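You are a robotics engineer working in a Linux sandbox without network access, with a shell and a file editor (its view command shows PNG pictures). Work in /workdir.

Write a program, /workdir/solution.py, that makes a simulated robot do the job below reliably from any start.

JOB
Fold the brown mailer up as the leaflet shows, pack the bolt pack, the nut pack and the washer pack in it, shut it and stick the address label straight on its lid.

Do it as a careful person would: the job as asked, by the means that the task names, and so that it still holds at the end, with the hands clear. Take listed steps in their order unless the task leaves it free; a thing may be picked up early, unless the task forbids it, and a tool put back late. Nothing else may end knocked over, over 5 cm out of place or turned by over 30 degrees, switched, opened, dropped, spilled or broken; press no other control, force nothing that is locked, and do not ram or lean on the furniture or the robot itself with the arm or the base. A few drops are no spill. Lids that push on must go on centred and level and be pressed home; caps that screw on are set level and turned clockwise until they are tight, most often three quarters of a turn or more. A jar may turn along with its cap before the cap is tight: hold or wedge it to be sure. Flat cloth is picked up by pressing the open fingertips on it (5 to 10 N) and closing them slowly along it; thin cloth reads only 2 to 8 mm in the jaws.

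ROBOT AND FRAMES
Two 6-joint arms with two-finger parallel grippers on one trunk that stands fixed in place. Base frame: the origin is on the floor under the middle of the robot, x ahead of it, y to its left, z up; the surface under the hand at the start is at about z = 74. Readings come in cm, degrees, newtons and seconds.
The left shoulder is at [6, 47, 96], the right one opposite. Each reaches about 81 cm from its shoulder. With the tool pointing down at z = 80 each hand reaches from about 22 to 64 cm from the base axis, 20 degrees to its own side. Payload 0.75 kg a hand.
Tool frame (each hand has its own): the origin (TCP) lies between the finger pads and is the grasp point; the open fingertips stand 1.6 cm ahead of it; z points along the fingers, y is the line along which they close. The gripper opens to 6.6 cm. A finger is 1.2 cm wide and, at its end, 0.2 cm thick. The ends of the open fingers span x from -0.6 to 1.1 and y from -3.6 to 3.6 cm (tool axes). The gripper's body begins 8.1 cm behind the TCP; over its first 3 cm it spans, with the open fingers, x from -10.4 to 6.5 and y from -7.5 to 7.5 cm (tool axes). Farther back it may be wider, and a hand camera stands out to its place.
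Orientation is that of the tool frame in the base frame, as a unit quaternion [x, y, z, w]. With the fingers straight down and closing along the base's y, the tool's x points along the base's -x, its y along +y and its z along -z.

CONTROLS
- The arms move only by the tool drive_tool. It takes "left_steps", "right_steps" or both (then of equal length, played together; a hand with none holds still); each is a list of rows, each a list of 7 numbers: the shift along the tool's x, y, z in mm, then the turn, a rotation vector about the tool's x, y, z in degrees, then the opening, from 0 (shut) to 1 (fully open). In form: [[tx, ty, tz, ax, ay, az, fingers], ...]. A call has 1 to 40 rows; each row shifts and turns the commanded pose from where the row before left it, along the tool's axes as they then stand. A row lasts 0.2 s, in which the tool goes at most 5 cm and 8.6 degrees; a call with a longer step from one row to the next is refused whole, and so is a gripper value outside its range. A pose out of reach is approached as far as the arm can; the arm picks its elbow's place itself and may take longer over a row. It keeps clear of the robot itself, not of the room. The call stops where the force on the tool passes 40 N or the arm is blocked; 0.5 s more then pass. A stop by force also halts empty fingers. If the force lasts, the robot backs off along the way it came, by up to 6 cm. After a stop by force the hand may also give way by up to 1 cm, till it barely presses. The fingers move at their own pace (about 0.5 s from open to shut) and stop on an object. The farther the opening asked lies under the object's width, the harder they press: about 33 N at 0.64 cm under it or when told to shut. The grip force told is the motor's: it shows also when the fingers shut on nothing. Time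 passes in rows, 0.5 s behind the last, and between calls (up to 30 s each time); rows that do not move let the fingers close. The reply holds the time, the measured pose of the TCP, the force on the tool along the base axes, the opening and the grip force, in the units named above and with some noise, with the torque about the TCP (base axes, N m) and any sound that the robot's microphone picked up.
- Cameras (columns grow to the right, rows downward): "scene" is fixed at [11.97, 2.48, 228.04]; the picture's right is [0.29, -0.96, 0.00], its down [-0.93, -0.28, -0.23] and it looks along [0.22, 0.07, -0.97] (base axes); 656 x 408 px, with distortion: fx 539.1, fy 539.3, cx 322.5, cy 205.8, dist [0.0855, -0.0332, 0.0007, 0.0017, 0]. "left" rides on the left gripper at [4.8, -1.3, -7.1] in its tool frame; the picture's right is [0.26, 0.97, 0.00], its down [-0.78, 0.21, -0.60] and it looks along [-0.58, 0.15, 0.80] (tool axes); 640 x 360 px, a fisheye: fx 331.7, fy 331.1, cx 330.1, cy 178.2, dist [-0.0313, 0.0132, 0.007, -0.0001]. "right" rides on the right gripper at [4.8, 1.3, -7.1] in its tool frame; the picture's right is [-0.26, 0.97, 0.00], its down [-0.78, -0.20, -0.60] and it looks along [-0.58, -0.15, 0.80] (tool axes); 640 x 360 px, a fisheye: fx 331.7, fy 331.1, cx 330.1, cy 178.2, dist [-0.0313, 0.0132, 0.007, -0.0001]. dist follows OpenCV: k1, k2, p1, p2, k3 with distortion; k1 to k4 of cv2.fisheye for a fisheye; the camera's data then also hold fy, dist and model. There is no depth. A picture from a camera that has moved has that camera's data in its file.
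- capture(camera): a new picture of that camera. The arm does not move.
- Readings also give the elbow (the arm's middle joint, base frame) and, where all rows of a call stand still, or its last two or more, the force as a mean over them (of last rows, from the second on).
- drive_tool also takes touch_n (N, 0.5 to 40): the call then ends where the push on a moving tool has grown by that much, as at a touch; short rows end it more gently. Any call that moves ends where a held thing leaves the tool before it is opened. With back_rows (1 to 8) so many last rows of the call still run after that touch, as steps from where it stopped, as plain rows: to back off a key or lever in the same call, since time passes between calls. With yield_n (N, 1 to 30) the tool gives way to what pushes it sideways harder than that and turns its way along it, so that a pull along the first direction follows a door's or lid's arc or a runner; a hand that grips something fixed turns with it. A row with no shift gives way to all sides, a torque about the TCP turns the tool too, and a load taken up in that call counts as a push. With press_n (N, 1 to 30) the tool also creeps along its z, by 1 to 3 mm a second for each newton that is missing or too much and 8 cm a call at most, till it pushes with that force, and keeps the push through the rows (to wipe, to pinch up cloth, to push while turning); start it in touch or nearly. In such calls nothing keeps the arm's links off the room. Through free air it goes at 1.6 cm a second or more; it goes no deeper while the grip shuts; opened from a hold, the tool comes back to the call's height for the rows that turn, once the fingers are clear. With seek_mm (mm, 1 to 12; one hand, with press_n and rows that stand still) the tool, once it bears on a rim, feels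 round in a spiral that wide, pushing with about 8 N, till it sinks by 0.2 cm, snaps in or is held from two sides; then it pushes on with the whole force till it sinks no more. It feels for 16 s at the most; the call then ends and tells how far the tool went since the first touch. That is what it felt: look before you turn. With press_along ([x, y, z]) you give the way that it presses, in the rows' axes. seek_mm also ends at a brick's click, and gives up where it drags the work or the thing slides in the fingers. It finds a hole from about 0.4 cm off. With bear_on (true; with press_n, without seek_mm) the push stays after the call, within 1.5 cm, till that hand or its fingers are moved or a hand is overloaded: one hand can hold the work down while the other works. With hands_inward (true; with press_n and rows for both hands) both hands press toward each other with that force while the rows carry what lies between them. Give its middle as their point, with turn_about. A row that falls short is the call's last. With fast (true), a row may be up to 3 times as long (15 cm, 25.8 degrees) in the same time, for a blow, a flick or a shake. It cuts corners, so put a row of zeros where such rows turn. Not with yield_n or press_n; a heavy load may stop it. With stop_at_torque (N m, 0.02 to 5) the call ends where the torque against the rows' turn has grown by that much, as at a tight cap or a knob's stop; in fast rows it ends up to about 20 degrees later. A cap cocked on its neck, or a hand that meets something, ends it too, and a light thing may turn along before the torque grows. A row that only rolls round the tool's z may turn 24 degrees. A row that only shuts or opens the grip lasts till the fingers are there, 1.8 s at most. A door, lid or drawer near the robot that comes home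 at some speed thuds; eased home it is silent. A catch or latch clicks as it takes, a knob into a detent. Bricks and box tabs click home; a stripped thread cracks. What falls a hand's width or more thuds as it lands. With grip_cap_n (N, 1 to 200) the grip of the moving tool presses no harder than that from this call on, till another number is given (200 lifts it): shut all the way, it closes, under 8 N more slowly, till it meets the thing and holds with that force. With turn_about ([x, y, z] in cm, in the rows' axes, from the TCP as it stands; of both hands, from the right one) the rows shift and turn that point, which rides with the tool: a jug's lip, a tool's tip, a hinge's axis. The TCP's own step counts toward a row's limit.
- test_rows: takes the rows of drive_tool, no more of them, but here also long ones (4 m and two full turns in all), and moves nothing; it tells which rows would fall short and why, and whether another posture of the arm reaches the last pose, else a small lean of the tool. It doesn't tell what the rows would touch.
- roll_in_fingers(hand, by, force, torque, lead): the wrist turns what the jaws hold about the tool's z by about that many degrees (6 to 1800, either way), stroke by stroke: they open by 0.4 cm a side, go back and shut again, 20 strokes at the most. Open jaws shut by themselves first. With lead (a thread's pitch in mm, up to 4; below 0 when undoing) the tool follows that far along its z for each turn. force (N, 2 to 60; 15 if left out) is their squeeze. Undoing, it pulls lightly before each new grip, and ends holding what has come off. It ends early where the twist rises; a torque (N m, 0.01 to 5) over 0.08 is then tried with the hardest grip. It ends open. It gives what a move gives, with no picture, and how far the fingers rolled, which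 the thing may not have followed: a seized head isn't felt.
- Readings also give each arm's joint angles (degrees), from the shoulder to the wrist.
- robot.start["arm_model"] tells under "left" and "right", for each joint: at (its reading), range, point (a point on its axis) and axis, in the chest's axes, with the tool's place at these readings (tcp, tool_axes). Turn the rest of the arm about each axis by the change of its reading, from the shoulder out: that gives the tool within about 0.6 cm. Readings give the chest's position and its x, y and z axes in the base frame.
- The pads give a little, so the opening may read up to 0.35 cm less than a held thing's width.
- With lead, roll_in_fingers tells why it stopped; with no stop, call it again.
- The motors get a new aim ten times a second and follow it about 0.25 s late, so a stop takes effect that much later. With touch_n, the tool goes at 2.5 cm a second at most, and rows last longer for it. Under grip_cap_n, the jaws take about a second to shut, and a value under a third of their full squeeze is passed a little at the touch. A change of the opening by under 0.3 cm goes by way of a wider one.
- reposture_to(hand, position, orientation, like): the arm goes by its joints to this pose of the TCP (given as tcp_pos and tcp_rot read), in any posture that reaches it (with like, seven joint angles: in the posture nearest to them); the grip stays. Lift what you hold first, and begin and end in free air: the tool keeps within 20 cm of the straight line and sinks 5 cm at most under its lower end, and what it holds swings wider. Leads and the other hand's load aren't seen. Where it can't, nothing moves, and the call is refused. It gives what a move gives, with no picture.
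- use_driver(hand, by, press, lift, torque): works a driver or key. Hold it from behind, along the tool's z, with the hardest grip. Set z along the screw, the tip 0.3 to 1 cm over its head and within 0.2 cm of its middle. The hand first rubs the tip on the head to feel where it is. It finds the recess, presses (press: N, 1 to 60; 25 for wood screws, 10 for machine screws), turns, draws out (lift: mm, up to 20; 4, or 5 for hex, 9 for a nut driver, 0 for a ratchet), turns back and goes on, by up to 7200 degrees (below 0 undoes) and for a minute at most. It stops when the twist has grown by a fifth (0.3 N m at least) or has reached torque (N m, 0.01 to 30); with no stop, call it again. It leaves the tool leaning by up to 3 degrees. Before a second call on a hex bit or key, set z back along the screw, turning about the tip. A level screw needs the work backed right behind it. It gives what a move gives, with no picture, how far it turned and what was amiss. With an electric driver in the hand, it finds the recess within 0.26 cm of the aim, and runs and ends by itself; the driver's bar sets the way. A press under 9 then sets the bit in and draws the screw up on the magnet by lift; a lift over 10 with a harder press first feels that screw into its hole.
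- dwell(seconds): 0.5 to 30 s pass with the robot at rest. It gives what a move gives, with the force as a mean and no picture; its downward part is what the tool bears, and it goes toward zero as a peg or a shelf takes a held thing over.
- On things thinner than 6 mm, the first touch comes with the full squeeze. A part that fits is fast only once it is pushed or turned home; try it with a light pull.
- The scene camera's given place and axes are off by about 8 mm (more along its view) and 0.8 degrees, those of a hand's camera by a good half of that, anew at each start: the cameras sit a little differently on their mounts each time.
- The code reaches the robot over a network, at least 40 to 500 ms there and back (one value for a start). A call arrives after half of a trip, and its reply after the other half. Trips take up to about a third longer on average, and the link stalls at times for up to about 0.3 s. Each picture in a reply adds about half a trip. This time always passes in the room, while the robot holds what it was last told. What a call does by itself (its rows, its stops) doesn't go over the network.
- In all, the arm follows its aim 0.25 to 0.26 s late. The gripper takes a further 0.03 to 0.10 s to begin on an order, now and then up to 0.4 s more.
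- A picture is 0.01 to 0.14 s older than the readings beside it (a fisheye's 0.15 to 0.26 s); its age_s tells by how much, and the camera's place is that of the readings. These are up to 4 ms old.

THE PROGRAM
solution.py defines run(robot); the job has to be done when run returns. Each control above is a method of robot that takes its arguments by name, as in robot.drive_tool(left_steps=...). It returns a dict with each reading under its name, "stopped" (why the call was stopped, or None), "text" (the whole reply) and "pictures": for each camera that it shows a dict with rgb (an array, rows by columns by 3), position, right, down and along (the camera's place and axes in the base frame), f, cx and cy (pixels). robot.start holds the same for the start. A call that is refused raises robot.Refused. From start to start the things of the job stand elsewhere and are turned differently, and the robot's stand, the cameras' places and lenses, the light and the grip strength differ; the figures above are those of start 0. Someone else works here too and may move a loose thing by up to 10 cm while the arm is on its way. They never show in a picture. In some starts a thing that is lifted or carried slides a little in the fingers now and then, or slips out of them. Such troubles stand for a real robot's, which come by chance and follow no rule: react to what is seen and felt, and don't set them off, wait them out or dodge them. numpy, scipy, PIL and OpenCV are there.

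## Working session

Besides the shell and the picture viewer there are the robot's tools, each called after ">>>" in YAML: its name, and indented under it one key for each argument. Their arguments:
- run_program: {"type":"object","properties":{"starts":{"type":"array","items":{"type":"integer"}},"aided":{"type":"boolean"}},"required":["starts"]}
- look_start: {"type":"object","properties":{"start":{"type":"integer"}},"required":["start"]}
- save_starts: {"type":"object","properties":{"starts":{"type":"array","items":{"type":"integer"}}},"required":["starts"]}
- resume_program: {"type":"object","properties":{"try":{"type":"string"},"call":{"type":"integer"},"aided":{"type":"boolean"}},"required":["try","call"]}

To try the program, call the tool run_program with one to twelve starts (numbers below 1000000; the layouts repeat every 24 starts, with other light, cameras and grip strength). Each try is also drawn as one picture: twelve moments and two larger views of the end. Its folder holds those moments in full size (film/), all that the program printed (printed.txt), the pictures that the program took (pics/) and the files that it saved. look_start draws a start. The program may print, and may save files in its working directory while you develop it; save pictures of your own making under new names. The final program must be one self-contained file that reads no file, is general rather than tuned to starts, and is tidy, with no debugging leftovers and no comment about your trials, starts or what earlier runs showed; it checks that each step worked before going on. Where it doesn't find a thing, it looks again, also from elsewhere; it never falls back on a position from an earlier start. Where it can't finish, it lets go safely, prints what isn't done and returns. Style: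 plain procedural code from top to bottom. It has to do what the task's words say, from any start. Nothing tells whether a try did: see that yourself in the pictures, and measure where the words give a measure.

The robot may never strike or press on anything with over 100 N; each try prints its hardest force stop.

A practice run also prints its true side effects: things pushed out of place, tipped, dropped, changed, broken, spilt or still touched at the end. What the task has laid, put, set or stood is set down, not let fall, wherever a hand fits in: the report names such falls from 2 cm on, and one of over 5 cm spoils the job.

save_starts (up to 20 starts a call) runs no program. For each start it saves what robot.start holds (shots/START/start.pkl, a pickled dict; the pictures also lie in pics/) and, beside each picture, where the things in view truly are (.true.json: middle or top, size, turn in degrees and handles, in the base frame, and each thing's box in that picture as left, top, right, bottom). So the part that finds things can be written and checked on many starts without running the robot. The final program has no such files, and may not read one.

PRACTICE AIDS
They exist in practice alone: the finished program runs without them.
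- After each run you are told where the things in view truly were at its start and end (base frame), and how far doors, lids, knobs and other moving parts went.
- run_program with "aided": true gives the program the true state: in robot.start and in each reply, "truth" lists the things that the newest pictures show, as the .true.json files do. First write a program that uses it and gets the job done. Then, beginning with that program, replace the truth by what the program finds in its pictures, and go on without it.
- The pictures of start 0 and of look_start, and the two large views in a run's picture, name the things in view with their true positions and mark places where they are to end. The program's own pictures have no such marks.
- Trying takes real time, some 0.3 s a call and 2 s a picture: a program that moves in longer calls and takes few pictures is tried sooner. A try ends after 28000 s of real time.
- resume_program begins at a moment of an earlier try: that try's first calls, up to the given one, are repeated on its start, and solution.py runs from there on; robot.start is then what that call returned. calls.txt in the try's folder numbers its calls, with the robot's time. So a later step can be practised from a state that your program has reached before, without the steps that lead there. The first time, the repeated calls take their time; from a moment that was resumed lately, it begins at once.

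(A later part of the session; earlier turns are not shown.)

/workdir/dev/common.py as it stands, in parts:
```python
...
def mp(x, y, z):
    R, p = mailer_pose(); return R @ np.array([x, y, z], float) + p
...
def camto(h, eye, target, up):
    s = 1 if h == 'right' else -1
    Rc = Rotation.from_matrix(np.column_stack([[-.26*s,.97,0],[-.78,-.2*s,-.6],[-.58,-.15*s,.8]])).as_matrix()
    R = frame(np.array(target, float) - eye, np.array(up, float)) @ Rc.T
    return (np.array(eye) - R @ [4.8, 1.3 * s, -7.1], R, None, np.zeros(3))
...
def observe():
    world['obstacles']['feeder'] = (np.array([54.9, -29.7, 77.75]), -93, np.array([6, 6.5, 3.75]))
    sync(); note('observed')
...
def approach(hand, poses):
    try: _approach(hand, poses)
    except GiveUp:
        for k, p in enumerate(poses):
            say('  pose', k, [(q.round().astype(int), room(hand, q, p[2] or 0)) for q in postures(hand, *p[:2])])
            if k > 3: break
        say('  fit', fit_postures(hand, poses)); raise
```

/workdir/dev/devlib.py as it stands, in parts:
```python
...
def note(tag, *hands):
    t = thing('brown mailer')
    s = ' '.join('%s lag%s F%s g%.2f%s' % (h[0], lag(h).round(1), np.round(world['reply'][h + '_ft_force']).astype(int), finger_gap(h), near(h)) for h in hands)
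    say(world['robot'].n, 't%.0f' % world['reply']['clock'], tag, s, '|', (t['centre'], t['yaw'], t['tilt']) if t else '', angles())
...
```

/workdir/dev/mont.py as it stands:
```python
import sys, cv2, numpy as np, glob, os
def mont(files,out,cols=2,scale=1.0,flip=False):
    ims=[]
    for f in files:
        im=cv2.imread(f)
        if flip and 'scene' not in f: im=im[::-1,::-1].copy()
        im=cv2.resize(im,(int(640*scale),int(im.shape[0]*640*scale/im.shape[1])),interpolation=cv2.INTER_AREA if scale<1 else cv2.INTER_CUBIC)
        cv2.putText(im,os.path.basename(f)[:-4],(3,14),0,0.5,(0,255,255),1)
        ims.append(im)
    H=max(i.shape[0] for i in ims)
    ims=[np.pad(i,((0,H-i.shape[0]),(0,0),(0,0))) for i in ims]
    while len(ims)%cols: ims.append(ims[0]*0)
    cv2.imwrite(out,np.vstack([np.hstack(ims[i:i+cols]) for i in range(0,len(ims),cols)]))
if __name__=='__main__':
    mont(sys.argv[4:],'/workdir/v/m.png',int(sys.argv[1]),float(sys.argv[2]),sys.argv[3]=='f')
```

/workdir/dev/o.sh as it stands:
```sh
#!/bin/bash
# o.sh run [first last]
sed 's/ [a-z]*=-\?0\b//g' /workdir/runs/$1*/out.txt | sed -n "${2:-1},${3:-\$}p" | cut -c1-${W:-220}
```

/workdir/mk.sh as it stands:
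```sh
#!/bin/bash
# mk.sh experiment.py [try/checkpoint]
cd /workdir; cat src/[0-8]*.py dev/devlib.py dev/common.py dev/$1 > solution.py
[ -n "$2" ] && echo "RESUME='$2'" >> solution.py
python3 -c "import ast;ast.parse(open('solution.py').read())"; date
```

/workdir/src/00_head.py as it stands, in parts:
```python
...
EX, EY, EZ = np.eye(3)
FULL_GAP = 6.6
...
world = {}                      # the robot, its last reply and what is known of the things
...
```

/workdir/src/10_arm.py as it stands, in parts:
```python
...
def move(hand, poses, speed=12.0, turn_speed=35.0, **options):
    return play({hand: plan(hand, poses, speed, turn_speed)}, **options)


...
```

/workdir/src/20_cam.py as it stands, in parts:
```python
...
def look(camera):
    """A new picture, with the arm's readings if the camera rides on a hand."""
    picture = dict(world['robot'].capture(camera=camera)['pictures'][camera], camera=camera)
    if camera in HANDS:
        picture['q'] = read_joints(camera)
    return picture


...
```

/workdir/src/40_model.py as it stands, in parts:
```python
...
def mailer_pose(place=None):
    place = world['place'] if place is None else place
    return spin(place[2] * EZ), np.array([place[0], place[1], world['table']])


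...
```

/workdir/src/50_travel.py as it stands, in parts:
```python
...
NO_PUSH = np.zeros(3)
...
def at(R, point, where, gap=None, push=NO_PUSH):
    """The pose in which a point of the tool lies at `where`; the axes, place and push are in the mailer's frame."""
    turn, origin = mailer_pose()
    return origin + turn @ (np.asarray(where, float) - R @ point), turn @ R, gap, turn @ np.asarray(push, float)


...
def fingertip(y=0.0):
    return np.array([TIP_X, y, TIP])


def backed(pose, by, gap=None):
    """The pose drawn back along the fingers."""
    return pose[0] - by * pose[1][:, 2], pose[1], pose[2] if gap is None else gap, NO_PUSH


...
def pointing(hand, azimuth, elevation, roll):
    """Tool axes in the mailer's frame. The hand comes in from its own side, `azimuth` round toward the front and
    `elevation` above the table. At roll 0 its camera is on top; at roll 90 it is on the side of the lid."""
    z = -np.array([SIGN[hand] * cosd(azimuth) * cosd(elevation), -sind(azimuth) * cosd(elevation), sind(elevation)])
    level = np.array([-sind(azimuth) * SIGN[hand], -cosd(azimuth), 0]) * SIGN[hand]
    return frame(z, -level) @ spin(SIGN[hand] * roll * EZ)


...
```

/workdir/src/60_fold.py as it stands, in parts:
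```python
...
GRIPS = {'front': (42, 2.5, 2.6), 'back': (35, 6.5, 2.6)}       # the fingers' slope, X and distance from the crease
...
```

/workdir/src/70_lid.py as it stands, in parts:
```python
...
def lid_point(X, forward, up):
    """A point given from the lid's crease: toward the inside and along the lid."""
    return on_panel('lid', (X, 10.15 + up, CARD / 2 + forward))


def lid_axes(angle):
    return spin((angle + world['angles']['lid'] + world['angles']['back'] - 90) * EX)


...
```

```bash
cd /workdir; cat src/00_head.py src/10_arm.py src/20_cam.py src/50_travel.py
```

```text
"""Fold the brown mailer, pack the three packs, shut it and label it.

Lengths are in cm and angles in degrees. The mailer's frame has its origin on the table under the middle
of the mailer's floor, X to the mailer's right, Y toward its lid and Z up.
"""
import re

import cv2
import numpy as np
from scipy.ndimage import distance_transform_edt, map_coordinates
from scipy.spatial.transform import Rotation

HANDS = ('left', 'right')
SIGN = {'left': -1, 'right': 1}
OTHER = {'left': 'right', 'right': 'left'}
JOINTS = [0, 1, 3, 4, 5, 6]
EX, EY, EZ = np.eye(3)
FULL_GAP = 6.6
TIP = 1.7                       # fingertips ahead of the TCP
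TIP_X = 0.22                    # middle of a fingertip along the tool's x
FRICTION = np.array([0.14, 0.62, 0.34, 0.06, 0.04, 0.22])     # dead band of each joint
GIVE = np.array([1.0, 0.25, 0.22, 1.5, 0.5, 3.0])             # of each joint per N m of load
SAG = np.array([0.0, 0.17, 0.155, 1.2, 0.4, 0.0])             # of each joint per N m of the arm's weight

world = {}                      # the robot, its last reply and what is known of the things
arms = {}                       # for each hand: its model, its calibration and its commanded pose


class GiveUp(Exception):
    """A step could not be done."""


# ---------------------------------------------------------------- geometry

def unit(v):
    v = np.asarray(v, float)
    return v / np.linalg.norm(v)


def spin(vector):
    """Rotation matrix of a rotation vector in degrees."""
    return cv2.Rodrigues(np.radians(np.asarray(vector, float)))[0]


def spin_of(matrix):
    return np.degrees(Rotation.from_matrix(matrix).as_rotvec())


def frame(z, y):
    """Axes with this z and with y as near as may be to the one given."""
    z = unit(z)
    y = unit(y - z * (np.asarray(y, float) @ z))
    return np.column_stack([np.cross(y, z), y, z])


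def wrap(angle, period=360.0):
    return (angle + period / 2) % period - period / 2


def sind(angle):
    return np.sin(np.radians(angle))


def cosd(angle):
    return np.cos(np.radians(angle))


def robust_fit(misses, x, spread, scales, centre=None, weight=1.0):
    """Gauss-Newton on misses(x), discounting those beyond each scale in turn; x is held near centre by spread."""
    x = np.array(x, float)
    spread = np.asarray(spread, float)
    centre = x.copy() if centre is None else centre
    steps = np.minimum(0.05 * spread, 0.03)
    for scale in scales:
        now = misses(x)
        J = np.column_stack([(misses(x + step * unit_step) - now) / step for step, unit_step in zip(steps, np.eye(len(x)))])
        change = np.zeros(len(x))
        for _ in range(3):
            weights = weight / scale ** 2 / (1 + ((now + J @ change) / scale) ** 2)
            normal = J.T @ (J * weights[:, None]) + np.diag(spread ** -2.0)
            change = -np.linalg.solve(normal, J.T @ (weights * now) + (x - centre) / spread ** 2)
        x += change
    return x


# ---------------------------------------------------------------- arms

def chain(hand, q):
    """Joint points, joint axes, TCP and tool axes at the joint angles q."""
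    arm = arms[hand]
    turn, shift = np.eye(3), np.zeros(3)
    points, axes = [], []
    for point, axis, angle in zip(arm['points'], arm['axes'], q - arm['at']):
        points.append(turn @ point + shift)
        axes.append(turn @ axis)
        step = spin(axis * angle)
        shift = turn @ (point - step @ point) + shift
        turn = turn @ step
    return np.array(points), np.array(axes), turn @ arm['tcp'] + shift, turn @ arm['tool']


def solve(hand, p, R, q):
    """The joint angles near q that give this pose, or None."""
    q = np.array(q, float)
    for _ in range(60):
        points, axes, now_p, now_R = chain(hand, q)
        error = np.r_[p - now_p, 20 * np.radians(spin_of(R @ now_R.T))]
        if np.linalg.norm(error) < 0.003:
            limits = arms[hand]['limits']
            read = q - arms[hand]['offsets']
            inside = np.all(read > limits[:, 0] + 2) and np.all(read < limits[:, 1] - 2)
            return q if inside and read[2] > 24 else None
        J = np.vstack([np.cross(axes, now_p - points).T, 20 * axes.T])
        step = np.degrees(np.linalg.solve(J.T @ J + 0.05 * np.eye(6), J.T @ error))
        q += step * min(1.0, 20 / (np.abs(step).max() + 1e-9))
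    return None


def sag(hand, q):
    """How far each joint hangs past its command under the arm's own weight."""
    points, axes, p, R = chain(hand, q)
    masses = ((0.4 * points[1] + 0.6 * points[2], 0.8, 2), (0.5 * (points[2] + points[4]), 0.75, 3),
              (0.6 * points[4] + 0.4 * p - 1.2 * R[:, 0], 0.75, 6))
    torque = np.zeros(6)
    for centre, mass, count in masses:
        torque[:count] += np.sum(np.cross(centre - points[:count], -0.098 * mass * EZ) * axes[:count], axis=1)
    return SAG * torque


def read_joints(hand):
    """The joint readings, refined by the finer reading of the TCP."""
    reply = world['reply']
    q = np.array(reply[hand + '_joint angles'], float)[JOINTS]
    points, axes, p, _ = chain(hand, q)
    J = np.radians(np.cross(axes, p - points).T)
    return q + J.T @ np.linalg.solve(J @ J.T + 0.01 * np.eye(3), np.array(reply[hand + '_tcp_pos']) - p)


def joints(hand):
    return read_joints(hand) + arms[hand]['offsets']


def tool_pose(hand):
    """Where the tool truly is."""
    return chain(hand, joints(hand))[2:]


def finger_gap(hand):
    return world['reply'][hand + '_finger_gap']


def set_up_arms(robot):
    world.clear()
    world.update(robot=robot, reply=robot.start, table=74.0)
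    chest = np.array(robot.start['chest position'], float)
    chest_axes = np.array(robot.start['chest axes'], float)
    for hand in HANDS:
        model = robot.start['arm_model'][hand]
        axes = np.array(model['axis'], float)[JOINTS] @ chest_axes
        arms[hand] = dict(points=np.array(model['point'], float)[JOINTS] @ chest_axes + chest,
                          axes=axes / np.linalg.norm(axes, axis=1, keepdims=True),
                          at=np.array(model['at'], float)[JOINTS], limits=np.array(model['range'], float)[JOINTS],
                          tcp=np.array(model['tcp'], float) @ chest_axes + chest,
                          tool=Rotation.from_matrix((np.array(model['tool_axes']) @ chest_axes).T).as_matrix(),
                          offsets=np.zeros(6), mount=np.zeros(6), bias=np.zeros(6), lead=np.zeros(6), opening=1.0,
                          push=np.zeros(3))
        arms[hand]['aim'] = read_joints(hand)
    for hand in HANDS:
        reposture(hand, joints(hand))


def reposture(hand, q):
    """Swing the arm straight through its joints' angles to q."""
    arm = arms[hand]
    lead = np.clip(12 * (q - joints(hand)) * FRICTION, -FRICTION, FRICTION)
    arm.update(command=chain(hand, q - arm['offsets'] + lead - sag(hand, q))[2:], aim=q, bias=np.zeros(6), lead=lead, push=np.zeros(3))
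    return anchor([hand])


def anchor(hands):
    """Send the arms to the commanded poses that are on record, so that the record is exact."""
    hands = list(hands)
    for _ in range(8):
        hand = hands.pop(0)
        p, R = arms[hand]['command']
        like = np.insert(arms[hand]['aim'] - arms[hand]['offsets'], 2, 0.0)
        world['reply'] = world['robot'].reposture_to(hand=hand, position=p.tolist(), orientation=Rotation.from_matrix(R).as_quat().tolist(),
                                                     like=like.tolist())
        if 'left the tool' in (world['reply']['stopped'] or ''):
            hands = [hand, OTHER[hand]]
        elif world['reply']['stopped'] or not hands:
            break
    return take_stock()


def take_stock():
    """After a move that was cut short, guess the commanded poses from the readings. Returns what cut it short."""
    reply = world['reply']
    short = [hand for hand in HANDS if reply['stopped'] or hand + ' hand out of reach' in reply['text']]
    for hand in short:
        q = read_joints(hand)
        arms[hand].update(command=chain(hand, q - sag(hand, q))[2:], aim=joints(hand), lead=np.zeros(6), bias=np.zeros(6),
                          push=np.zeros(3))
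    return reply['stopped'] or ('the %s hand fell short' % short[0] if short else None)


def give(hand, q, push):
    """How far past q each joint must be sent for the fingertips to push with this force."""
    points, axes, p, R = chain(hand, q)
    return GIVE * (np.cross(axes, p + TIP * R[:, 2] - points) @ push) / 100


def rows_for(hand, route):
    """Rows that take the hand through these (true joint angles, opening, push), allowing for sag and friction,
    and the arm's record after each of them."""
    arm = arms[hand]
    rows, states = [], []
    for q, opening, push in route:
        change = q - arm['aim']
        arm['lead'] = np.clip(arm['lead'] + 12 * change * FRICTION, -FRICTION, FRICTION)
        goal_p, goal_R = chain(hand, q - arm['offsets'] + arm['lead'] + arm['bias'] + give(hand, q, push) - sag(hand, q))[2:]
        p, R = arm['command']
        shift, turn = R.T @ (goal_p - p), spin_of(R.T @ goal_R)
        shift *= min(1.0, 4.9 / (np.linalg.norm(shift) + 1e-9))
        turn *= min(1.0, 8.4 / (np.linalg.norm(turn) + 1e-9))
        rows.append([*(10 * shift).tolist(), *turn.tolist(), float(np.clip(opening, 0, 1))])
        arm.update(command=(p + R @ shift, R @ spin(turn)), aim=q, opening=opening, push=push)
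        states.append(dict(arm))
    return rows, states


def play(routes, **options):
    """Play a route for one hand or for both. Returns why it was stopped, or None.

    Card that loses touch with a finger ends a call too; the route then goes on, and the caller checks the grip."""
    length = max(len(route) for route in routes.values())
    routes = {hand: route + route[-1:] * (length - len(route)) for hand, route in routes.items()}
    done = 0
    while done < length:
        played = {hand: rows_for(hand, route[done:done + 40]) for hand, route in routes.items()}
        world['reply'] = world['robot'].drive_tool(**{hand + '_steps': rows for hand, (rows, _) in played.items()}, **options)
        lost = re.search(r'in row (\d+).*left the tool', world['reply']['text'])
        count = int(lost[1]) if lost else 40
        if lost:
            for hand, (_, states) in played.items():
                arms[hand].update(states[min(count, len(states)) - 1])
        trouble = anchor(HANDS) if lost else take_stock()
        if trouble:
            return trouble
        done += count
    return None


def plan(hand, poses, speed=12.0, turn_speed=35.0, start=None):
    """A route along straight lines through the poses (TCP, axes, gap or None, push), at cm/s and degrees/s."""
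    q, opening, push = start or standing(hand)
    route = []
    for goal_p, goal_R, gap, goal_push in poses:
        p, R = chain(hand, q)[2:]
        turn = spin_of(R.T @ goal_R)
        first_opening, goal_opening = opening, opening if gap is None else gap / FULL_GAP
        first_push = push
        count = int(np.ceil(max(np.linalg.norm(goal_p - p) / speed, np.linalg.norm(turn) / turn_speed,
                                np.linalg.norm(goal_push - push) / 20, 0.1) / 0.2 - 0.01))
        for k in np.arange(1, count + 1) / count:
            last, q = q, solve(hand, p + k * (goal_p - p), R @ spin(k * turn), q)
            if q is None or np.abs(q - last).max() > 45:
                raise GiveUp('the %s hand cannot reach %s' % (hand, np.round(goal_p, 1)))
            opening, push = first_opening + k * (goal_opening - first_opening), first_push + k * (goal_push - first_push)
            route.append((q, opening, push))
    return route


def standing(hand):
    return arms[hand]['aim'], arms[hand]['opening'], arms[hand]['push']


def move(hand, poses, speed=12.0, turn_speed=35.0, **options):
    return play({hand: plan(hand, poses, speed, turn_speed)}, **options)


def lag(hand):
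    """How far the TCP lies from where it was sent."""
    return tool_pose(hand)[0] - chain(hand, arms[hand]['aim'])[2]


def settle(hand, tolerance=0.12, tries=3):
    """In free air, trim the command until the hand stands where it was sent."""
    arm = arms[hand]
    for _ in range(tries):
        if np.linalg.norm(lag(hand)) < tolerance:
            return
        error = arm['aim'] - joints(hand)
        lead = np.clip(arm['lead'] + 12 * error * FRICTION, -FRICTION, FRICTION)
        arm['bias'] = np.clip(arm['bias'] + np.where(lead * arm['lead'] > 0, 0.8, 0.4) * error, -2, 2)
        arm['lead'] = lead
        play({hand: [standing(hand)] * 2})


# ---------------------------------------------------------------- cameras

def look(camera):
    """A new picture, with the arm's readings if the camera rides on a hand."""
    picture = dict(world['robot'].capture(camera=camera)['pictures'][camera], camera=camera)
    if camera in HANDS:
        picture['q'] = read_joints(camera)
    return picture


def camera_pose(picture, offsets=None, mount=None):
    """The camera's true place and axes."""
    p = np.array(picture['position'], float)
    R = Rotation.from_matrix(np.column_stack([picture['right'], picture['down'], picture['along']])).as_matrix()
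    camera = picture['camera']
    if mount is None:
        mount = arms[camera]['mount'] if camera in HANDS else world.get('scene mount', np.zeros(6))
    p, R = p + R @ mount[:3], R @ spin(mount[3:])
    if camera in HANDS:
        offsets = arms[camera]['offsets'] if offsets is None else offsets
        read_p, read_R = chain(camera, picture['q'])[2:]
        true_p, true_R = chain(camera, picture['q'] + offsets)[2:]
        turn = true_R @ read_R.T
        p, R = true_p + turn @ (p - read_p), turn @ R
    return p, R


def to_pixels(picture, local):
    """Pixels of points given in the camera's axes."""
    d = picture['dist']
    x, y, z = local[..., 0], local[..., 1], local[..., 2]
    if picture['model'] == 'fisheye':
        r = np.hypot(x, y) + 1e-9
        t = np.minimum(np.arctan2(r, z), 1.5)
        k = t * (1 + t ** 2 * (d[0] + t ** 2 * (d[1] + t ** 2 * (d[2] + t ** 2 * d[3])))) / r
        u, v = x * k, y * k
    else:
        x, y = x / np.maximum(z, 1.0), y / np.maximum(z, 1.0)
        r2 = np.minimum(x * x + y * y, 1.2)
        k = 1 + r2 * (d[0] + r2 * (d[1] + r2 * d[4]))
        u = x * k + 2 * d[2] * x * y + d[3] * (r2 + 2 * x * x)
        v = y * k + d[2] * (r2 + 2 * y * y) + 2 * d[3] * x * y
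    return np.stack([u * picture['f'] + picture['cx'], v * picture['fy'] + picture['cy']], axis=-1)


def project(picture, points):
    p, R = camera_pose(picture)
    return to_pixels(picture, (np.asarray(points, float) - p) @ R)


def to_rays(picture, pixels):
    """Unit rays through pixels, in the camera's axes."""
    K = np.array([[picture['f'], 0, picture['cx']], [0, picture['fy'], picture['cy']], [0, 0, 1]])
    undistort = cv2.fisheye.undistortPoints if picture['model'] == 'fisheye' else cv2.undistortPoints
    flat = undistort(np.asarray(pixels, float).reshape(-1, 1, 2), K, np.array(picture['dist'], float)).reshape(-1, 2)
    rays = np.c_[flat, np.ones(len(flat))]
    return rays / np.linalg.norm(rays, axis=1, keepdims=True)


def on_plane(pose, rays, height):
    """Where a camera's rays meet the level plane at this height."""
    along = rays @ pose[1].T
    return pose[0] + along * ((height - pose[0][2]) / np.minimum(along[:, 2], -0.05))[:, None]


# ---------------------------------------------------------------- travel through free air

NO_PUSH = np.zeros(3)


def postures(hand, p, R):
    """All sets of joint angles, elbow up, that give this pose."""
    wrist = p - 20 * R[:, 2]
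    out = wrist - arms[hand]['points'][0]
    q = np.array([SIGN[hand] * np.degrees(np.arctan2(out[1], out[0])), 20.0, 90.0, 0, 0, 0])
    for _ in range(8):
        points, axes, _, straight = chain(hand, q)
        J = np.cross(axes[:3], points[4] - points[:3]).T
        q[:3] += np.clip(np.degrees(np.linalg.solve(J.T @ J + np.eye(3), J.T @ (wrist - points[4]))), -25, 25)
    basis = frame(np.cross(axes[3], axes[4]), axes[4])
    turn = basis.T @ R @ straight.T @ basis
    roll, bend = np.degrees(np.arctan2(turn[1, 0], -turn[2, 0])), np.degrees(np.arccos(np.clip(turn[0, 0], -1, 1)))
    twist = np.degrees(np.arctan2(turn[0, 1], turn[0, 2])) * np.sign(axes[5] @ axes[3])
    found = [solve(hand, p, R, np.r_[q[:3], wrap(roll + flip), sign * bend, wrap(twist + flip)]) for flip, sign in ((0, 1), (180, -1))]
    return [q for q in found if q is not None]


def home(hand):
    return np.array([25.0, -5, 95, 0, 85, 0]) + arms[hand]['offsets']


def swing_room(hand, first, last, gap):
    """The least room along a swing of the joints, less at its ends than is asked in its middle."""
    travel = np.abs(last - first) @ [1.0, 1.0, 0.9, 0.5, 0.5, 0.25]
    shares = np.linspace(0, 1, int(travel / 2.5) + 3)[1:-1]
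    least = 99
    for k in shares[np.argsort(np.abs(shares - 0.5))]:
        least = min(least, room(hand, first + k * (last - first), gap)[0] + max(0.0, 1.7 - 0.15 * travel * min(k, 1 - k)))
        if least < 0:
            break
    return least


def way_to(hand, goal, gap):
    """Postures through which the arm swings to the goal with room to spare."""
    start = arms[hand]['aim']
    up, back = np.array([0, -16, 4, 0, 0, 0]), np.array([-18, -22, 14, 0, 0, 0])
    ways = [[], [(start + goal) / 2 + up], [start + up, goal + up], [start + back, goal + back], [start + up, goal + back],
            [start + back, goal + up], [start + 2 * up, goal + 2 * up], [start + up, home(hand), goal + up],
            [start + back, home(hand), goal + back]]
    dice = np.random.default_rng(0)
    ways += [[end + dice.normal(size=6) * [12, 8, 10, 12, 12, 12] + up for end in (start, goal)] for _ in range(25)]
    for way in ways:
        if all(swing_room(hand, a, b, gap) > 2.0 for a, b in zip([start] + way, way + [goal])):
            return way + [goal]
    return None


def swing_to(hand, goal, gap=None):
    """Swing the arm to these joint angles, round whatever is in the way. Returns whether there was a way."""
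    gap = arms[hand]['opening'] * FULL_GAP if gap is None else gap
    way = way_to(hand, goal, max(gap, arms[hand]['opening'] * FULL_GAP))
    if way is None:
        return False
    if abs(gap - arms[hand]['opening'] * FULL_GAP) > 0.01:
        play({hand: [(arms[hand]['aim'], gap / FULL_GAP, NO_PUSH)]})
    for q in way:
        stopped = reposture(hand, q)
        if stopped:
            raise GiveUp('the %s arm was stopped on its way: %s' % (hand, stopped))
    return True


def fit_postures(hand, poses):
    """The postures at the first pose from which the hand can follow the other poses, the best first."""
    rated = []
    for q in postures(hand, *poses[0][:2]):
        try:
            route = np.array([q] + [step[0] for step in plan(hand, poses[1:], 15, 40, start=(q, 1.0, NO_PUSH))])
        except GiveUp:
            continue
        rated.append((np.abs(q - arms[hand]['aim']).max() + 0.5 * abs(q[3]) + 10 * max(0, 20 - np.abs(route[:, 4]).min()), q))
    return [q for _, q in sorted(rated, key=lambda pair: pair[0])]


def approach(hand, poses):
    """Travel to the first of these poses, in a posture from which the others can be reached."""
    for q in fit_postures(hand, poses):
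        if swing_to(hand, q, poses[0][2]):
            return
    raise GiveUp('the %s hand finds no way to %s' % (hand, np.round(poses[0][0], 1)))


def go_home(hand):
    if not swing_to(hand, home(hand)):
        raise GiveUp('the %s arm finds no way back' % hand)


def at(R, point, where, gap=None, push=NO_PUSH):
    """The pose in which a point of the tool lies at `where`; the axes, place and push are in the mailer's frame."""
    turn, origin = mailer_pose()
    return origin + turn @ (np.asarray(where, float) - R @ point), turn @ R, gap, turn @ np.asarray(push, float)


def where_is(hand, point):
    """Where a point of the tool is, in the mailer's frame."""
    (p, R), (turn, origin) = tool_pose(hand), mailer_pose()
    return (p + R @ point - origin) @ turn


def fingertip(y=0.0):
    return np.array([TIP_X, y, TIP])


def backed(pose, by, gap=None):
    """The pose drawn back along the fingers."""
    return pose[0] - by * pose[1][:, 2], pose[1], pose[2] if gap is None else gap, NO_PUSH


def raised(pose, by, gap=None):
    return pose[0] + by * EZ, pose[1], pose[2] if gap is None else gap, NO_PUSH


def pointing(hand, azimuth, elevation, roll):
    """Tool axes in the mailer's frame. The hand comes in from its own side, `azimuth` round toward the front and
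    `elevation` above the table. At roll 0 its camera is on top; at roll 90 it is on the side of the lid."""
    z = -np.array([SIGN[hand] * cosd(azimuth) * cosd(elevation), -sind(azimuth) * cosd(elevation), sind(elevation)])
    level = np.array([-sind(azimuth) * SIGN[hand], -cosd(azimuth), 0]) * SIGN[hand]
    return frame(z, -level) @ spin(SIGN[hand] * roll * EZ)


def lowest_tip(R, gap):
    """The corner of the fingertips that touches the table first."""
    corners = np.array([(x, s * (gap / 2 + 0.1), TIP) for x in (-0.28, 0.72) for s in (-1, 1)])
    heights = corners @ R[2]
    return corners[heights < heights.min() + 0.08].mean(axis=0)
```

```bash
cd /workdir; cat dev/devlib.py; cat dev/l.sh; dev/l.sh 050 | tail -40; ls runs/050_start20 runs/050_start20/film
```

```text
# ================================================================ development only
import pickle, sys, time, os, traceback
np.set_printoptions(precision=2, suppress=True, linewidth=200)
OUT = open('out.txt', 'w', buffering=1) if 'runs' in os.getcwd() else sys.stdout
def say(*a): print(*a, file=OUT)
class Proxy:
    def __init__(s, robot, n=0):
        s.robot = robot; s.start = robot.start; s.Refused = robot.Refused; s.n = n
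        s.log = [dict(name='start', k={}, r=robot.start, n=n)]; s.truth = robot.start.get('truth')
    def __getattr__(s, name):
        def f(**k):
            r = getattr(s.robot, name)(**k); s.n += 1
            s.log.append(dict(name=name, k=k, r=r, n=s.n, aim={h: arms[h].get('aim') for h in arms}, cal={h: (arms[h]['offsets'], arms[h]['mount']) for h in arms},
                              world={a: b for a, b in world.items() if a not in ('robot', 'reply')}))
            if r.get('truth'): s.truth = r['truth']
            extra = [l for l in r['text'].split('\n') if 'out of reach' in l or not l.startswith(('clock', 'left', 'right', 'chest', 'taken', 'stops so far'))]
            if extra: say('   >>', s.n, extra)
            if r.get('stopped') and 'left the tool' not in r['text'] and not world.get('tolerate'): world['reply'] = r; note('STOP', *HANDS); raise GiveUp('force stop')
            return r
        return f
def check(name):
    pickle.dump((world['robot'].n, arms, {k: v for k, v in world.items() if k != 'robot'}), open(name + '.ck', 'wb'))
    say('CHECK', name, 'call', world['robot'].n, 't', world['reply']['clock'])
def thing(n):
    for t in world['robot'].truth or []:
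        if t['name'] == n: return t
LONG = {'front': 'front wall', 'back': 'back wall', 'lid': 'lid', 'flap': 'tuck flap'}
for _s in HANDS: LONG.update({_s + ' ' + a: _s + ' ' + b for a, b in (('front ear', 'front ear'), ('back ear', 'back ear'), ('wing', 'lid wing'), ('outer', 'outer wall'), ('top', 'wall top'), ('inner', 'inner wall'))})
def true_angles(truth=None):
    T = {t['name']: t for t in truth or world['robot'].truth or []}
    return {k: T['brown mailer ' + v]['now'] for k, v in LONG.items() if 'now' in T.get('brown mailer ' + v, {})}
def angles():
    A = true_angles()
    return ' '.join(''.join(w[0] for w in LONG[k].split()) + '=%.0f' % A[k] for k in LONG if k in A)
def true_place(truth=None):
    T = {t['name']: t for t in truth or world['robot'].truth or []}
    t = T['brown mailer']; x = np.array([t['centre'][0], t['centre'][1], t['yaw']], float)
    if t['tilt'] > 1: return x
    rows = [(np.array(T[n]['pivot'][:2]), np.array(v)) for n, v in (('brown mailer front wall', (0, -5.15)), ('brown mailer back wall', (0, 5.15)),
            ('brown mailer left outer wall', (-8.58, 0)), ('brown mailer right outer wall', (8.58, 0))) if n in T and 'pivot' in T[n]]
    return robust_fit(lambda y: np.concatenate([spin(y[2] * EZ)[:2, :2] @ v + y[:2] - p for p, v in rows] + [(y - x) * [1, 1, .1]]), x, [1, 1, 1], [.2, .2])
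def near(h):
    if 'place' not in world: return ''
    c, r = arm_balls(h, joints(h), finger_gap(h)); n = 2 * len(FINGER_BALLS)
    d = min((float((v - r)[n:].min()), k) for k, v in panel_distances(c, {**world['angles'], **true_angles()}).items())
    return ' BODY %s %.1f' % d[::-1] if d[0] < 0.6 else ''
def note(tag, *hands):
    t = thing('brown mailer')
    s = ' '.join('%s lag%s F%s g%.2f%s' % (h[0], lag(h).round(1), np.round(world['reply'][h + '_ft_force']).astype(int), finger_gap(h), near(h)) for h in hands)
    say(world['robot'].n, 't%.0f' % world['reply']['clock'], tag, s, '|', (t['centre'], t['yaw'], t['tilt']) if t else '', angles())
def run(robot):
    if RESUME:
        n, a, w = pickle.load(open('/workdir/runs/' + RESUME + '.ck', 'rb'))
        px = Proxy(robot, n); arms.update(a); world.update(w); world['robot'] = px
    else:
        px = Proxy(robot)
    try: main(px)
    except Exception: say(traceback.format_exc()); print(traceback.format_exc()[-300:])
    finally: pickle.dump(px.log, open('log.pkl', 'wb'))
RESUME = None
#!/bin/bash
/workdir/dev/o.sh "$@" | sed -E 's/ (.fe|.be|.ow|.wt|.iw)=-?[0-9]*//g; s/ +/ /g'
245 t499 turned r lag[-0.1 0.3 -0.1] F[ -6 -11 2] g0.19 l lag[-0.3 0. -0. ] F[ 1 -2 5] g0.27 | ([42.3, 2.1, 74.3], -91.0, 2) fw=86 tf=103 rlw=110
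247 t508 observed | ([42.3, 2.1, 74.2], -91.0, 1) fw=86 llw=86 rlw=61
CHECK turned2 call 247 t 507.9
251 t515 wing r lag[ 0.1 -0.1 0.1] F[-8 -5 3] g4.10 | ([42.2, 2.1, 74.2], -91.0, 0) fw=86 l=1 rlw=67
252 t516 wing r lag[0. 0.1 0.2] F[-7 -6 3] g4.40 | ([42.2, 2.1, 74.2], -91.0, 0) fw=86 l=1 tf=103 rlw=86
253 t517 wing r lag[ 0.1 -0.1 0.3] F[-8 -6 3] g4.40 | ([42.2, 2.1, 74.2], -91.0, 0) fw=86 l=1 tf=103 rlw=98
254 t518 wing r lag[ 0.2 -0.1 0.2] F[-6 -6 4] g4.27 | ([42.2, 2.1, 74.2], -91.0, 0) fw=86 tf=103 rlw=113
255 t519 wing r lag[ 0.2 -0.1 0.1] F[-8 -7 4] g3.16 | ([42.3, 2.1, 74.2], -91.0, 0) fw=86 l=-1 tf=103 rlw=124
256 t520 wing r lag[ 0.3 -0.2 0.2] F[-9 -8 2] g2.32 | ([42.3, 2.2, 74.2], -90.0, 0) fw=86 l=-2 tf=103 rlw=133
257 t521 wing r lag[0.2 0. 0.1] F[-2 -4 2] g1.81 | ([42.4, 2.3, 74.2], -90.0, 0) fw=86 tf=103 rlw=148
259 t528 observed | ([42.3, 2.3, 74.2], -91.0, 0) fw=86 bw=85 l=1 llw=86 rlw=85
CHECK wing2 call 259 t 527.8
264 t538 lid r lag[-0.3 0.1 0.1] F[10 4 -3] g0.00 l lag[-0.3 0.2 -0. ] F[0 0 7] g0.27 | ([42.3, 2.2, 74.4], -91.0, 2) fw=88 l=8 tf=103 llw=86 rlw=85
265 t538 lid r lag[-0.1 -0. -0.1] F[11 4 -4] g0.00 l lag[-0.3 0.2 -0. ] F[0 1 7] g0.27 | ([42.2, 2.2, 74.6], -91.0, 5) fw=90 bw=92 l=12 tf=103 llw=86 rlw=85
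266 t540 lid r lag[ 0.1 -0.2 -0.1] F[12 5 -3] g0.00 l lag[-0.3 0.2 -0.1] F[0 2 8] g0.27 | ([42.2, 2.2, 74.7], -91.0, 7) fw=92 bw=92 l=15 tf=103 llw=86 rlw=85
267 t540 lid r lag[-0.1 -0.1 0. ] F[ 9 3 -2] g0.00 l lag[-0.3 0.2 -0.1] F[0 2 9] g0.27 | ([42.1, 2.2, 74.8], -92.0, 7) fw=92 bw=92 l=22 tf=103 llw=86 rlw=85
268 t542 lid r lag[ 0.9 -0.8 0.2] F[ 9 -1 6] g0.00 l lag[-0.3 0.2 -0.1] F[0 1 8] g0.27 | ([42.1, 2.1, 74.8], -92.0, 7) fw=92 bw=92 l=22 tf=103 llw=86 rlw=85
269 t542 lid r lag[ 1.7 -1.4 0.5] F[ 3 -8 9] g0.00 l lag[-0.3 0.2 -0.1] F[-2 2 8] g0.27 | ([42.1, 2.1, 74.8], -92.0, 7) fw=92 bw=92 l=22 tf=103 llw=86 rlw=85
270 t544 lid r lag[ 2.6 -1.7 0.8] F[ 2 -10 10] g0.00 BODY right wing 0.3 l lag[-0.4 0.2 -0.1] F[0 2 9] g0.27 | ([42.1, 2.1, 74.8], -92.0, 7) fw=92 bw=92 l=22 tf=103 llw=86 rlw=85
271 t544 lid r lag[ 3.4 -2.1 1.2] F[ 4 -10 11] g0.00 BODY lid 0.1 l lag[-0.4 0.2 -0.1] F[0 3 8] g0.27 | ([42.0, 2.1, 74.8], -92.0, 7) fw=92 bw=92 l=23 tf=103 llw=86 rlw=85
272 t545 lid r lag[ 3.5 -2. 1.1] F[12 -3 10] g0.00 BODY lid 0.1 l lag[-0.4 0.2 -0.1] F[0 3 8] g0.24 | ([42.0, 2.1, 74.7], -93.0, 6) fw=92 bw=92 l=23 tf=103 llw=86 rlw=85
CHECK half call 272 t 545.2
273 t547 horn r lag[ 0.8 -0.5 0. ] F[ 4 -1 4] g0.00 BODY lid -0.1 l lag[-0.9 -0.3 -0.1] F[-3 0 4] g0.84 | ([40.7, 1.8, 74.1], -101.0, 0) fw=91 bw=92 l=42 tf=102 llw=86 rlw=86
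274 t549 horn r lag[ 0.6 -0.3 0. ] F[ 4 -1 6] g0.00 BODY lid -0.2 l lag[-1.1 -0.2 -0.4] F[-2 -1 0] g1.11 | ([40.6, 1.6, 74.6], -103.0, 5) fw=91 bw=92 l=43 tf=95 llw=86 rlw=86
275 t550 horn r lag[ 0.7 -0.4 0. ] F[ 2 -1 5] g0.00 BODY lid -0.0 l lag[-1. -0.1 -0.5] F[-3 3 7] g1.24 | ([41.0, 1.3, 74.9], -101.0, 8) fw=91 bw=92 l=44 tf=79 llw=87 rlw=87
276 t552 horn r lag[ 0.7 -0.4 0.1] F[ 3 -2 6] g0.00 BODY lid 0.3 l lag[-1.1 0. -0.6] F[-4 3 7] g1.38 | ([41.4, 1.1, 75.2], -99.0, 11) fw=89 bw=92 l=47 tf=67 llw=87 rlw=87
277 t552 lid r lag[ 0.9 -0.4 0.4] F[7 2 6] g0.00 BODY lid 0.3 l lag[-1.1 0. -0.6] F[-3 2 8] g1.38 | ([41.5, 1.1, 75.2], -99.0, 11) fw=88 bw=92 l=48 tf=67 llw=87 rlw=87
278 t553 lid r lag[ 1.3 -0.4 0.9] F[4 0 8] g0.00 BODY lid 0.2 l lag[-1.1 0. -0.6] F[-3 1 7] g1.38 | ([41.5, 1.1, 75.1], -99.0, 11) fw=88 bw=92 l=48 tf=66 llw=87 rlw=87
279 t554 lid r lag[ 1.6 -0.4 1.4] F[7 2 9] g0.00 BODY lid 0.2 l lag[-1.1 -0. -0.6] F[-3 2 7] g1.38 | ([41.5, 1.1, 75.1], -99.0, 10) fw=87 bw=92 l=49 tf=64 llw=87 rlw=87
280 t555 lid r lag[ 1.9 -0.4 1.6] F[10 6 11] g0.00 BODY lid 0.5 l lag[-1.1 -0. -0.6] F[-4 0 6] g1.38 | ([41.5, 1.1, 74.8], -99.0, 7) fw=84 bw=92 l=52 tf=56 llw=87 rlw=87
CHECK entered call 280 t 554.8
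281 t557 out r lag[ 1.3 -0.9 0.1] F[3 0 5] g0.00 BODY right wing -1.5 l lag[-1.1 0. -1. ] F[ 1 -5 -10] g1.38 | ([38.3, 6.8, 75.6], -100.0, 8) fw=84 bw=92 l=28 rlw=85
 >> 282 ['stopped in row 2 (left hand): the held thing left the tool; the commanded pose is now the measured one']
 >> 283 ['stopped (left hand): the held thing left the tool; the commanded pose is now the measured one']
285 t561 lid r lag[ 0. -0.7 -0.8] F[ 3 0 -3] g0.00 BODY flap -1.3 | ([37.1, 6.0, 74.1], -121.0, 0) fw=84 bw=92 l=27 tf=83 llw=86 rlw=85
286 t562 lid r lag[-0.5 -0.4 -1.2] F[ 5 5 -1] g0.00 BODY right wing -1.3 | ([36.9, 6.1, 74.1], -122.0, 0) fw=84 bw=92 l=27 llw=86 rlw=85
287 t563 lid r lag[-0.3 -1.1 -2.2] F[-1 0 3] g0.00 BODY flap -1.3 | ([36.9, 6.1, 74.1], -122.0, 0) fw=84 bw=92 l=27 llw=86 rlw=85
289 t572 let go r lag[-0. 0.1 -0.1] F[ 7 6 -4] g0.00 | ([36.9, 6.1, 74.1], -122.0, 0) fw=84 bw=92 l=27 tf=83 llw=86 rlw=85
289 t572 observed | ([36.9, 6.1, 74.1], -122.0, 0) fw=84 bw=92 l=27 tf=83 llw=86 rlw=85
290 t577 observed | ([36.9, 6.1, 74.1], -122.0, 0) fw=84 bw=92 l=27 tf=83 llw=86 rlw=85
runs/050_start20:
calls.txt
entered.ck
film
film.png
flap.ck
half.ck
log.pkl
out.txt
printed.txt
solution.py
swap.ck
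turned1.ck
turned2.ck
wing1.ck
wing2.ck

runs/050_start20/film:
00_365s.png
01_387s.png
02_408s.png
03_408s.png
04_431s.png
05_453s.png
06_479s.png
07_508s.png
08_536s.png
09_536s.png
10_568s.png
11_577s.png
```

```bash
cd /workdir; cat > dev/e25.py <<'E'
def main(robot):
    GRIPS['front'] = (47, 4.6, 3.4)
    observe(); hand = 'right'; world['angles']['back'] = 92
    def pose(angle, clear=0.0, force=0.0):
        world['angles']['lid'] = angle
        return at(pointing(hand, 0, 38, 90), fingertip(), lid_point(1.0, -0.6 - clear, 6.3), 0.0, force * lid_axes(90) @ EZ)
    poses = [pose(0, 3.0), pose(93)]
    approach(hand, [backed(poses[0], 8)] + poses)
    move(hand, poses[:1], 8)
    for angle in (0, 10, 20, 28, 36):
        move(hand, [pose(angle, force=2)], 5); note('lid', hand, 'left')
        if angle > 15: look('left'); look('right')
    look('scene')
    move(hand, [pose(15), pose(0, 2), backed(pose(0, 2), 8)], 5); observe()
    for eye, tgt in (((7.5, -9, 17), (7.5, 4, 5)), ((0, -6, 18), (-6, 4, 5)), ((16, 3, 18), (7.5, 3, 5))):
        for up in ((0, 0, -1), (1, 0, 0), (-1, 0, 0), (0, 1, 0), (0, -1, 0)):
            try:
                approach(hand, [camto(hand, mp(*eye), mp(*tgt), mailer_pose()[0] @ np.array(up, float))[:2] + (FULL_GAP, NO_PUSH)]); look(hand); note('view'); break
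            except GiveUp: pass
E
./mk.sh e25.py 050_start20/wing2
```

```text
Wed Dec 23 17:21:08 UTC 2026
```

>>> resume_program:
  try: "050_start20"
  call: 259
  aided: true

```text
start 20: the program ran to its end; ended at 606 s after 26 calls; force stops 0; side effects: sp box front is still touched; picture: runs/051_start20/film.png
truly, at the start (base frame, cm): brown mailer middle [40.9, -0.7, 74.1], turned -88.0 degrees; bolt pack middle [57.6, 14.9, 75.0], turned 19.0 degrees; brown mailer inside top [41.3, -0.7, 74.3], turned -88.0 degrees; nut pack middle [45.2, 23.0, 74.9], turned 88.0 degrees; washer pack middle [64.6, 41.4, 74.9], turned 117.0 degrees; address label middle [50.4, -29.4, 81.5], turned -93.0 degrees; brown mailer right front ear middle [33.7, -11.4, 74.1], turned to -0.0 degrees (shut 90.0, open 0.0); brown mailer front wall middle [33.3, -0.9, 74.1], turned to 0.0 degrees (shut 90.0, open 0.0); brown mailer left front ear middle [33.1, 9.5, 74.1], turned to -0.0 degrees (shut 90.0, open 0.0); brown mailer right outer wall middle [41.2, -11.8, 74.1], turned to -0.0 degrees (shut 90.0, open 0.0); brown mailer left inner wall middle [40.4, 16.0, 74.1], turned to 0.0 degrees (shut 90.0, open 0.0); brown mailer left wall top middle [40.5, 13.2, 74.1], turned to -0.0 degrees (shut 90.0, open 0.0); brown mailer right wall top middle [41.3, -14.6, 74.1], turned to -0.0 degrees (shut 90.0, open 0.0); brown mailer left outer wall middle [40.6, 10.4, 74.1], turned to -0.0 degrees (shut 90.0, open 0.0); brown mailer right inner wall middle [41.3, -17.4, 74.1], turned to 0.0 degrees (shut 90.0, open 0.0); brown mailer right back ear middle [48.7, -11.0, 74.1], turned to 0.0 degrees (shut 90.0, open 0.0)
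truly, at the end (base frame, cm): brown mailer middle [41.8, 2.0, 74.5], turned -92.0 degrees; bolt pack middle [57.7, 18.6, 75.0], turned -1.0 degrees; brown mailer inside top [42.2, 2.0, 74.6], turned -92.0 degrees; nut pack middle [49.1, 25.9, 74.9], turned 66.0 degrees; washer pack middle [64.6, 41.4, 74.9], turned 117.0 degrees; address label middle [50.4, -29.4, 81.5], turned -93.0 degrees; brown mailer right lid wing middle [43.1, -5.7, 84.2], turned to 85.2 degrees (shut 90.0, open 0.0); brown mailer front wall middle [36.6, 2.2, 76.6], turned to 90.2 degrees (shut 90.0, open 0.0); brown mailer left wall top middle [41.9, 10.3, 79.5], turned to 81.8 degrees (shut 90.0, open 0.0); brown mailer left inner wall middle [42.0, 9.9, 77.1], turned to 97.3 degrees (shut 90.0, open 0.0); brown mailer left outer wall middle [42.0, 10.6, 77.0], turned to 89.5 degrees (shut 90.0, open 0.0); brown mailer right wall top middle [41.2, -6.3, 79.4], turned to 93.1 degrees (shut 90.0, open 0.0); brown mailer right outer wall middle [41.3, -6.6, 77.0], turned to 89.4 degrees (shut 90.0, open 0.0); brown mailer left lid wing middle [43.8, 9.5, 84.2], turned to 85.3 degrees (shut 90.0, open 0.0); brown mailer right inner wall middle [41.3, -5.9, 77.0], turned to 86.1 degrees (shut 90.0, open 0.0); brown mailer lid middle [45.2, 1.8, 84.6], turned to 10.3 degrees (shut 90.0, open 0.0)
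truly, parts that move: brown mailer right front ear turns from 90 (shut) to 0 (open) degrees: -0 at the start, -0 to 89.4 on the way, 89.4 at the end; brown mailer front wall turns from 90 (shut) to 0 (open) degrees: 0 at the start, 0 to 90.4 on the way, 90.2 at the end; brown mailer left front ear turns from 90 (shut) to 0 (open) degrees: -0 at the start, -0 to 89.4 on the way, 89.4 at the end; brown mailer right outer wall turns from 90 (shut) to 0 (open) degrees: -0 at the start, -0 to 89.4 on the way, 89.4 at the end; brown mailer left inner wall turns from 90 (shut) to 0 (open) degrees: 0 at the start, 0 to 98 on the way, 97.3 at the end; brown mailer left wall top turns from 90 (shut) to 0 (open) degrees: -0 at the start, -0 to 81.8 on the way, 81.8 at the end; brown mailer right wall top turns from 90 (shut) to 0 (open) degrees: -0 at the start, -0 to 93.9 on the way, 93.1 at the end; brown mailer left outer wall turns from 90 (shut) to 0 (open) degrees: -0 at the start, -0 to 89.5 on the way, 89.5 at the end
```

```bash
cd /workdir; dev/o.sh 051 | grep -v pose | cut -c1-260; ls runs/051_start20/pics/*.png
```

```text
259 t528 observed  | ([42.3, 2.3, 74.2], -91.0, 0) fw=86 bw=85 l=1 lfe=89 llw=86 low=89 lwt=81 liw=98 rlw=85 rwt=94
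264 t538 lid r lag[-0.1 -0.1  0. ] F[10  4 -3] g0.00 l lag[-0.3  0.2 -0. ] F[1 1 7] g0.27 | ([42.3, 2.2, 74.4], -91.0, 3) fw=88 bw=92 l=9 tf=103 lfe=89 llw=86 low=90 lwt=82 liw=97 rlw=85
265 t538 lid r lag[ 0.1 -0.1  0.1] F[12  6 -3] g0.00 l lag[-0.3  0.2 -0. ] F[0 1 8] g0.27 | ([42.2, 2.2, 74.6], -91.0, 5) fw=90 bw=92 l=13 tf=103 lfe=89 llw=86 low=90 lwt=82 liw=97 rlw=85
266 t539 lid r lag[ 0.2 -0.1  0.1] F[12  7 -2] g0.00 l lag[-0.3  0.2 -0. ] F[0 0 8] g0.27 | ([42.2, 2.2, 74.6], -92.0, 5) fw=90 bw=92 l=19 tf=103 lfe=89 llw=86 low=90 lwt=82 liw=97 rlw=85
269 t540 lid r lag[ 0.1 -0.1  0.1] F[12  5 -2] g0.00 l lag[-0.3  0.2 -0. ] F[0 2 8] g0.27 | ([42.1, 2.1, 74.6], -92.0, 5) fw=90 bw=92 l=25 tf=103 llw=86 low=90 lwt=82 liw=97 rlw=85 rwt=93
272 t542 lid r lag[ 0.5 -0.3  0.5] F[12  5  0] g0.00 l lag[-0.4  0.1 -0. ] F[0 1 7] g0.27 | ([42.0, 2.0, 74.6], -93.0, 5) fw=90 bw=92 l=25 tf=103 llw=86 low=90 lwt=82 liw=97 rlw=85 rwt=93
276 t545 observed  | ([41.9, 2.0, 74.6], -93.0, 5) fw=90 bw=92 l=10 tf=103 llw=85 low=90 lwt=82 liw=97 rlw=85 rwt=93 riw=86
  fit [array([ 72.07,  49.26,  92.91, -98.24,  76.21, -52.37]), array([ 72.07,  49.25,  92.89,  81.77, -76.21, 127.6 ])]
  fit [array([ 55.44,  27.53, 115.29,  30.12, -21.99,  83.  ]), array([  55.43,   27.53,  115.31, -149.93,   22.01,  -96.95])]
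  fit [array([ 67.48,  63.94,  41.21, -50.57, 102.32, -16.34]), array([  67.47,   63.93,   41.2 ,  129.43, -102.32,  163.65])]
281 t582 view  | ([41.9, 2.0, 74.5], -93.0, 4) fw=90 tf=103 llw=85 low=90 lwt=82 liw=97 rlw=85 row=89 rwt=93 riw=86
  fit [array([ 66.75,  48.29,  88.5 ,  55.47, -48.23, 130.12]), array([  66.74,   48.29,   88.52, -124.56,   48.24,  -49.86])]
  fit [array([ 52.09,  40.43,  93.28, -35.09, -21.02, 150.12]), array([ 52.08,  40.43,  93.27, 144.87,  21.02, -29.84])]
  fit []
  fit [array([50.85, 51.5 , 51.01, 18.52, 59.48, 31.75]), array([  50.84,   51.49,   51.03, -161.47,  -59.46, -148.27])]
  fit [array([ 71.59,  55.83,  67.63, -88.13,  61.78, -49.29]), array([ 71.59,  55.82,  67.62,  91.88, -61.78, 130.69])]
  fit [array([ 26.84,  39.91, 101.51, 100.57,  55.99,  25.97]), array([  26.85,   39.91,  101.53,  -79.41,  -55.99, -154.05])]
  fit [array([ 26.84,  39.91, 101.51, 100.57,  55.99,  25.97]), array([  26.85,   39.91,  101.53,  -79.41,  -55.99, -154.05])]
285 t606 view  | ([41.8, 2.0, 74.5], -92.0, 4) fw=90 bw=91 l=10 llw=85 low=90 lwt=82 liw=97 rlw=85 row=89 rwt=93 riw=86
runs/051_start20/pics/327_left.png
runs/051_start20/pics/328_right.png
runs/051_start20/pics/330_left.png
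runs/051_start20/pics/331_right.png
runs/051_start20/pics/333_left.png
runs/051_start20/pics/334_right.png
runs/051_start20/pics/335_scene.png
runs/051_start20/pics/342_right.png
runs/051_start20/pics/346_right.png
```

```bash
cd /workdir; P=runs/051_start20/pics; python3 dev/mont.py 2 1.3 a $P/333_left.png $P/334_right.png $P/342_right.png $P/346_right.png
```

```text
(no output)
```

View /workdir/v/a.png

```text
The path /workdir/v/a.png does not exist. Please provide a valid path.
```

```bash
cd /workdir; cat dev/mont.py; ls -t v | head -3
```

```text
import sys, cv2, numpy as np, glob, os
def mont(files,out,cols=2,scale=1.0,flip=False):
    ims=[]
    for f in files:
        im=cv2.imread(f)
        if flip and 'scene' not in f: im=im[::-1,::-1].copy()
        im=cv2.resize(im,(int(640*scale),int(im.shape[0]*640*scale/im.shape[1])),interpolation=cv2.INTER_AREA if scale<1 else cv2.INTER_CUBIC)
        cv2.putText(im,os.path.basename(f)[:-4],(3,14),0,0.5,(0,255,255),1)
        ims.append(im)
    H=max(i.shape[0] for i in ims)
    ims=[np.pad(i,((0,H-i.shape[0]),(0,0),(0,0))) for i in ims]
    while len(ims)%cols: ims.append(ims[0]*0)
    cv2.imwrite(out,np.vstack([np.hstack(ims[i:i+cols]) for i in range(0,len(ims),cols)]))
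if __name__=='__main__':
    mont(sys.argv[4:],'/workdir/v/m.png',int(sys.argv[1]),float(sys.argv[2]),sys.argv[3]=='f')
m.png
m2.png
lf4.png
```

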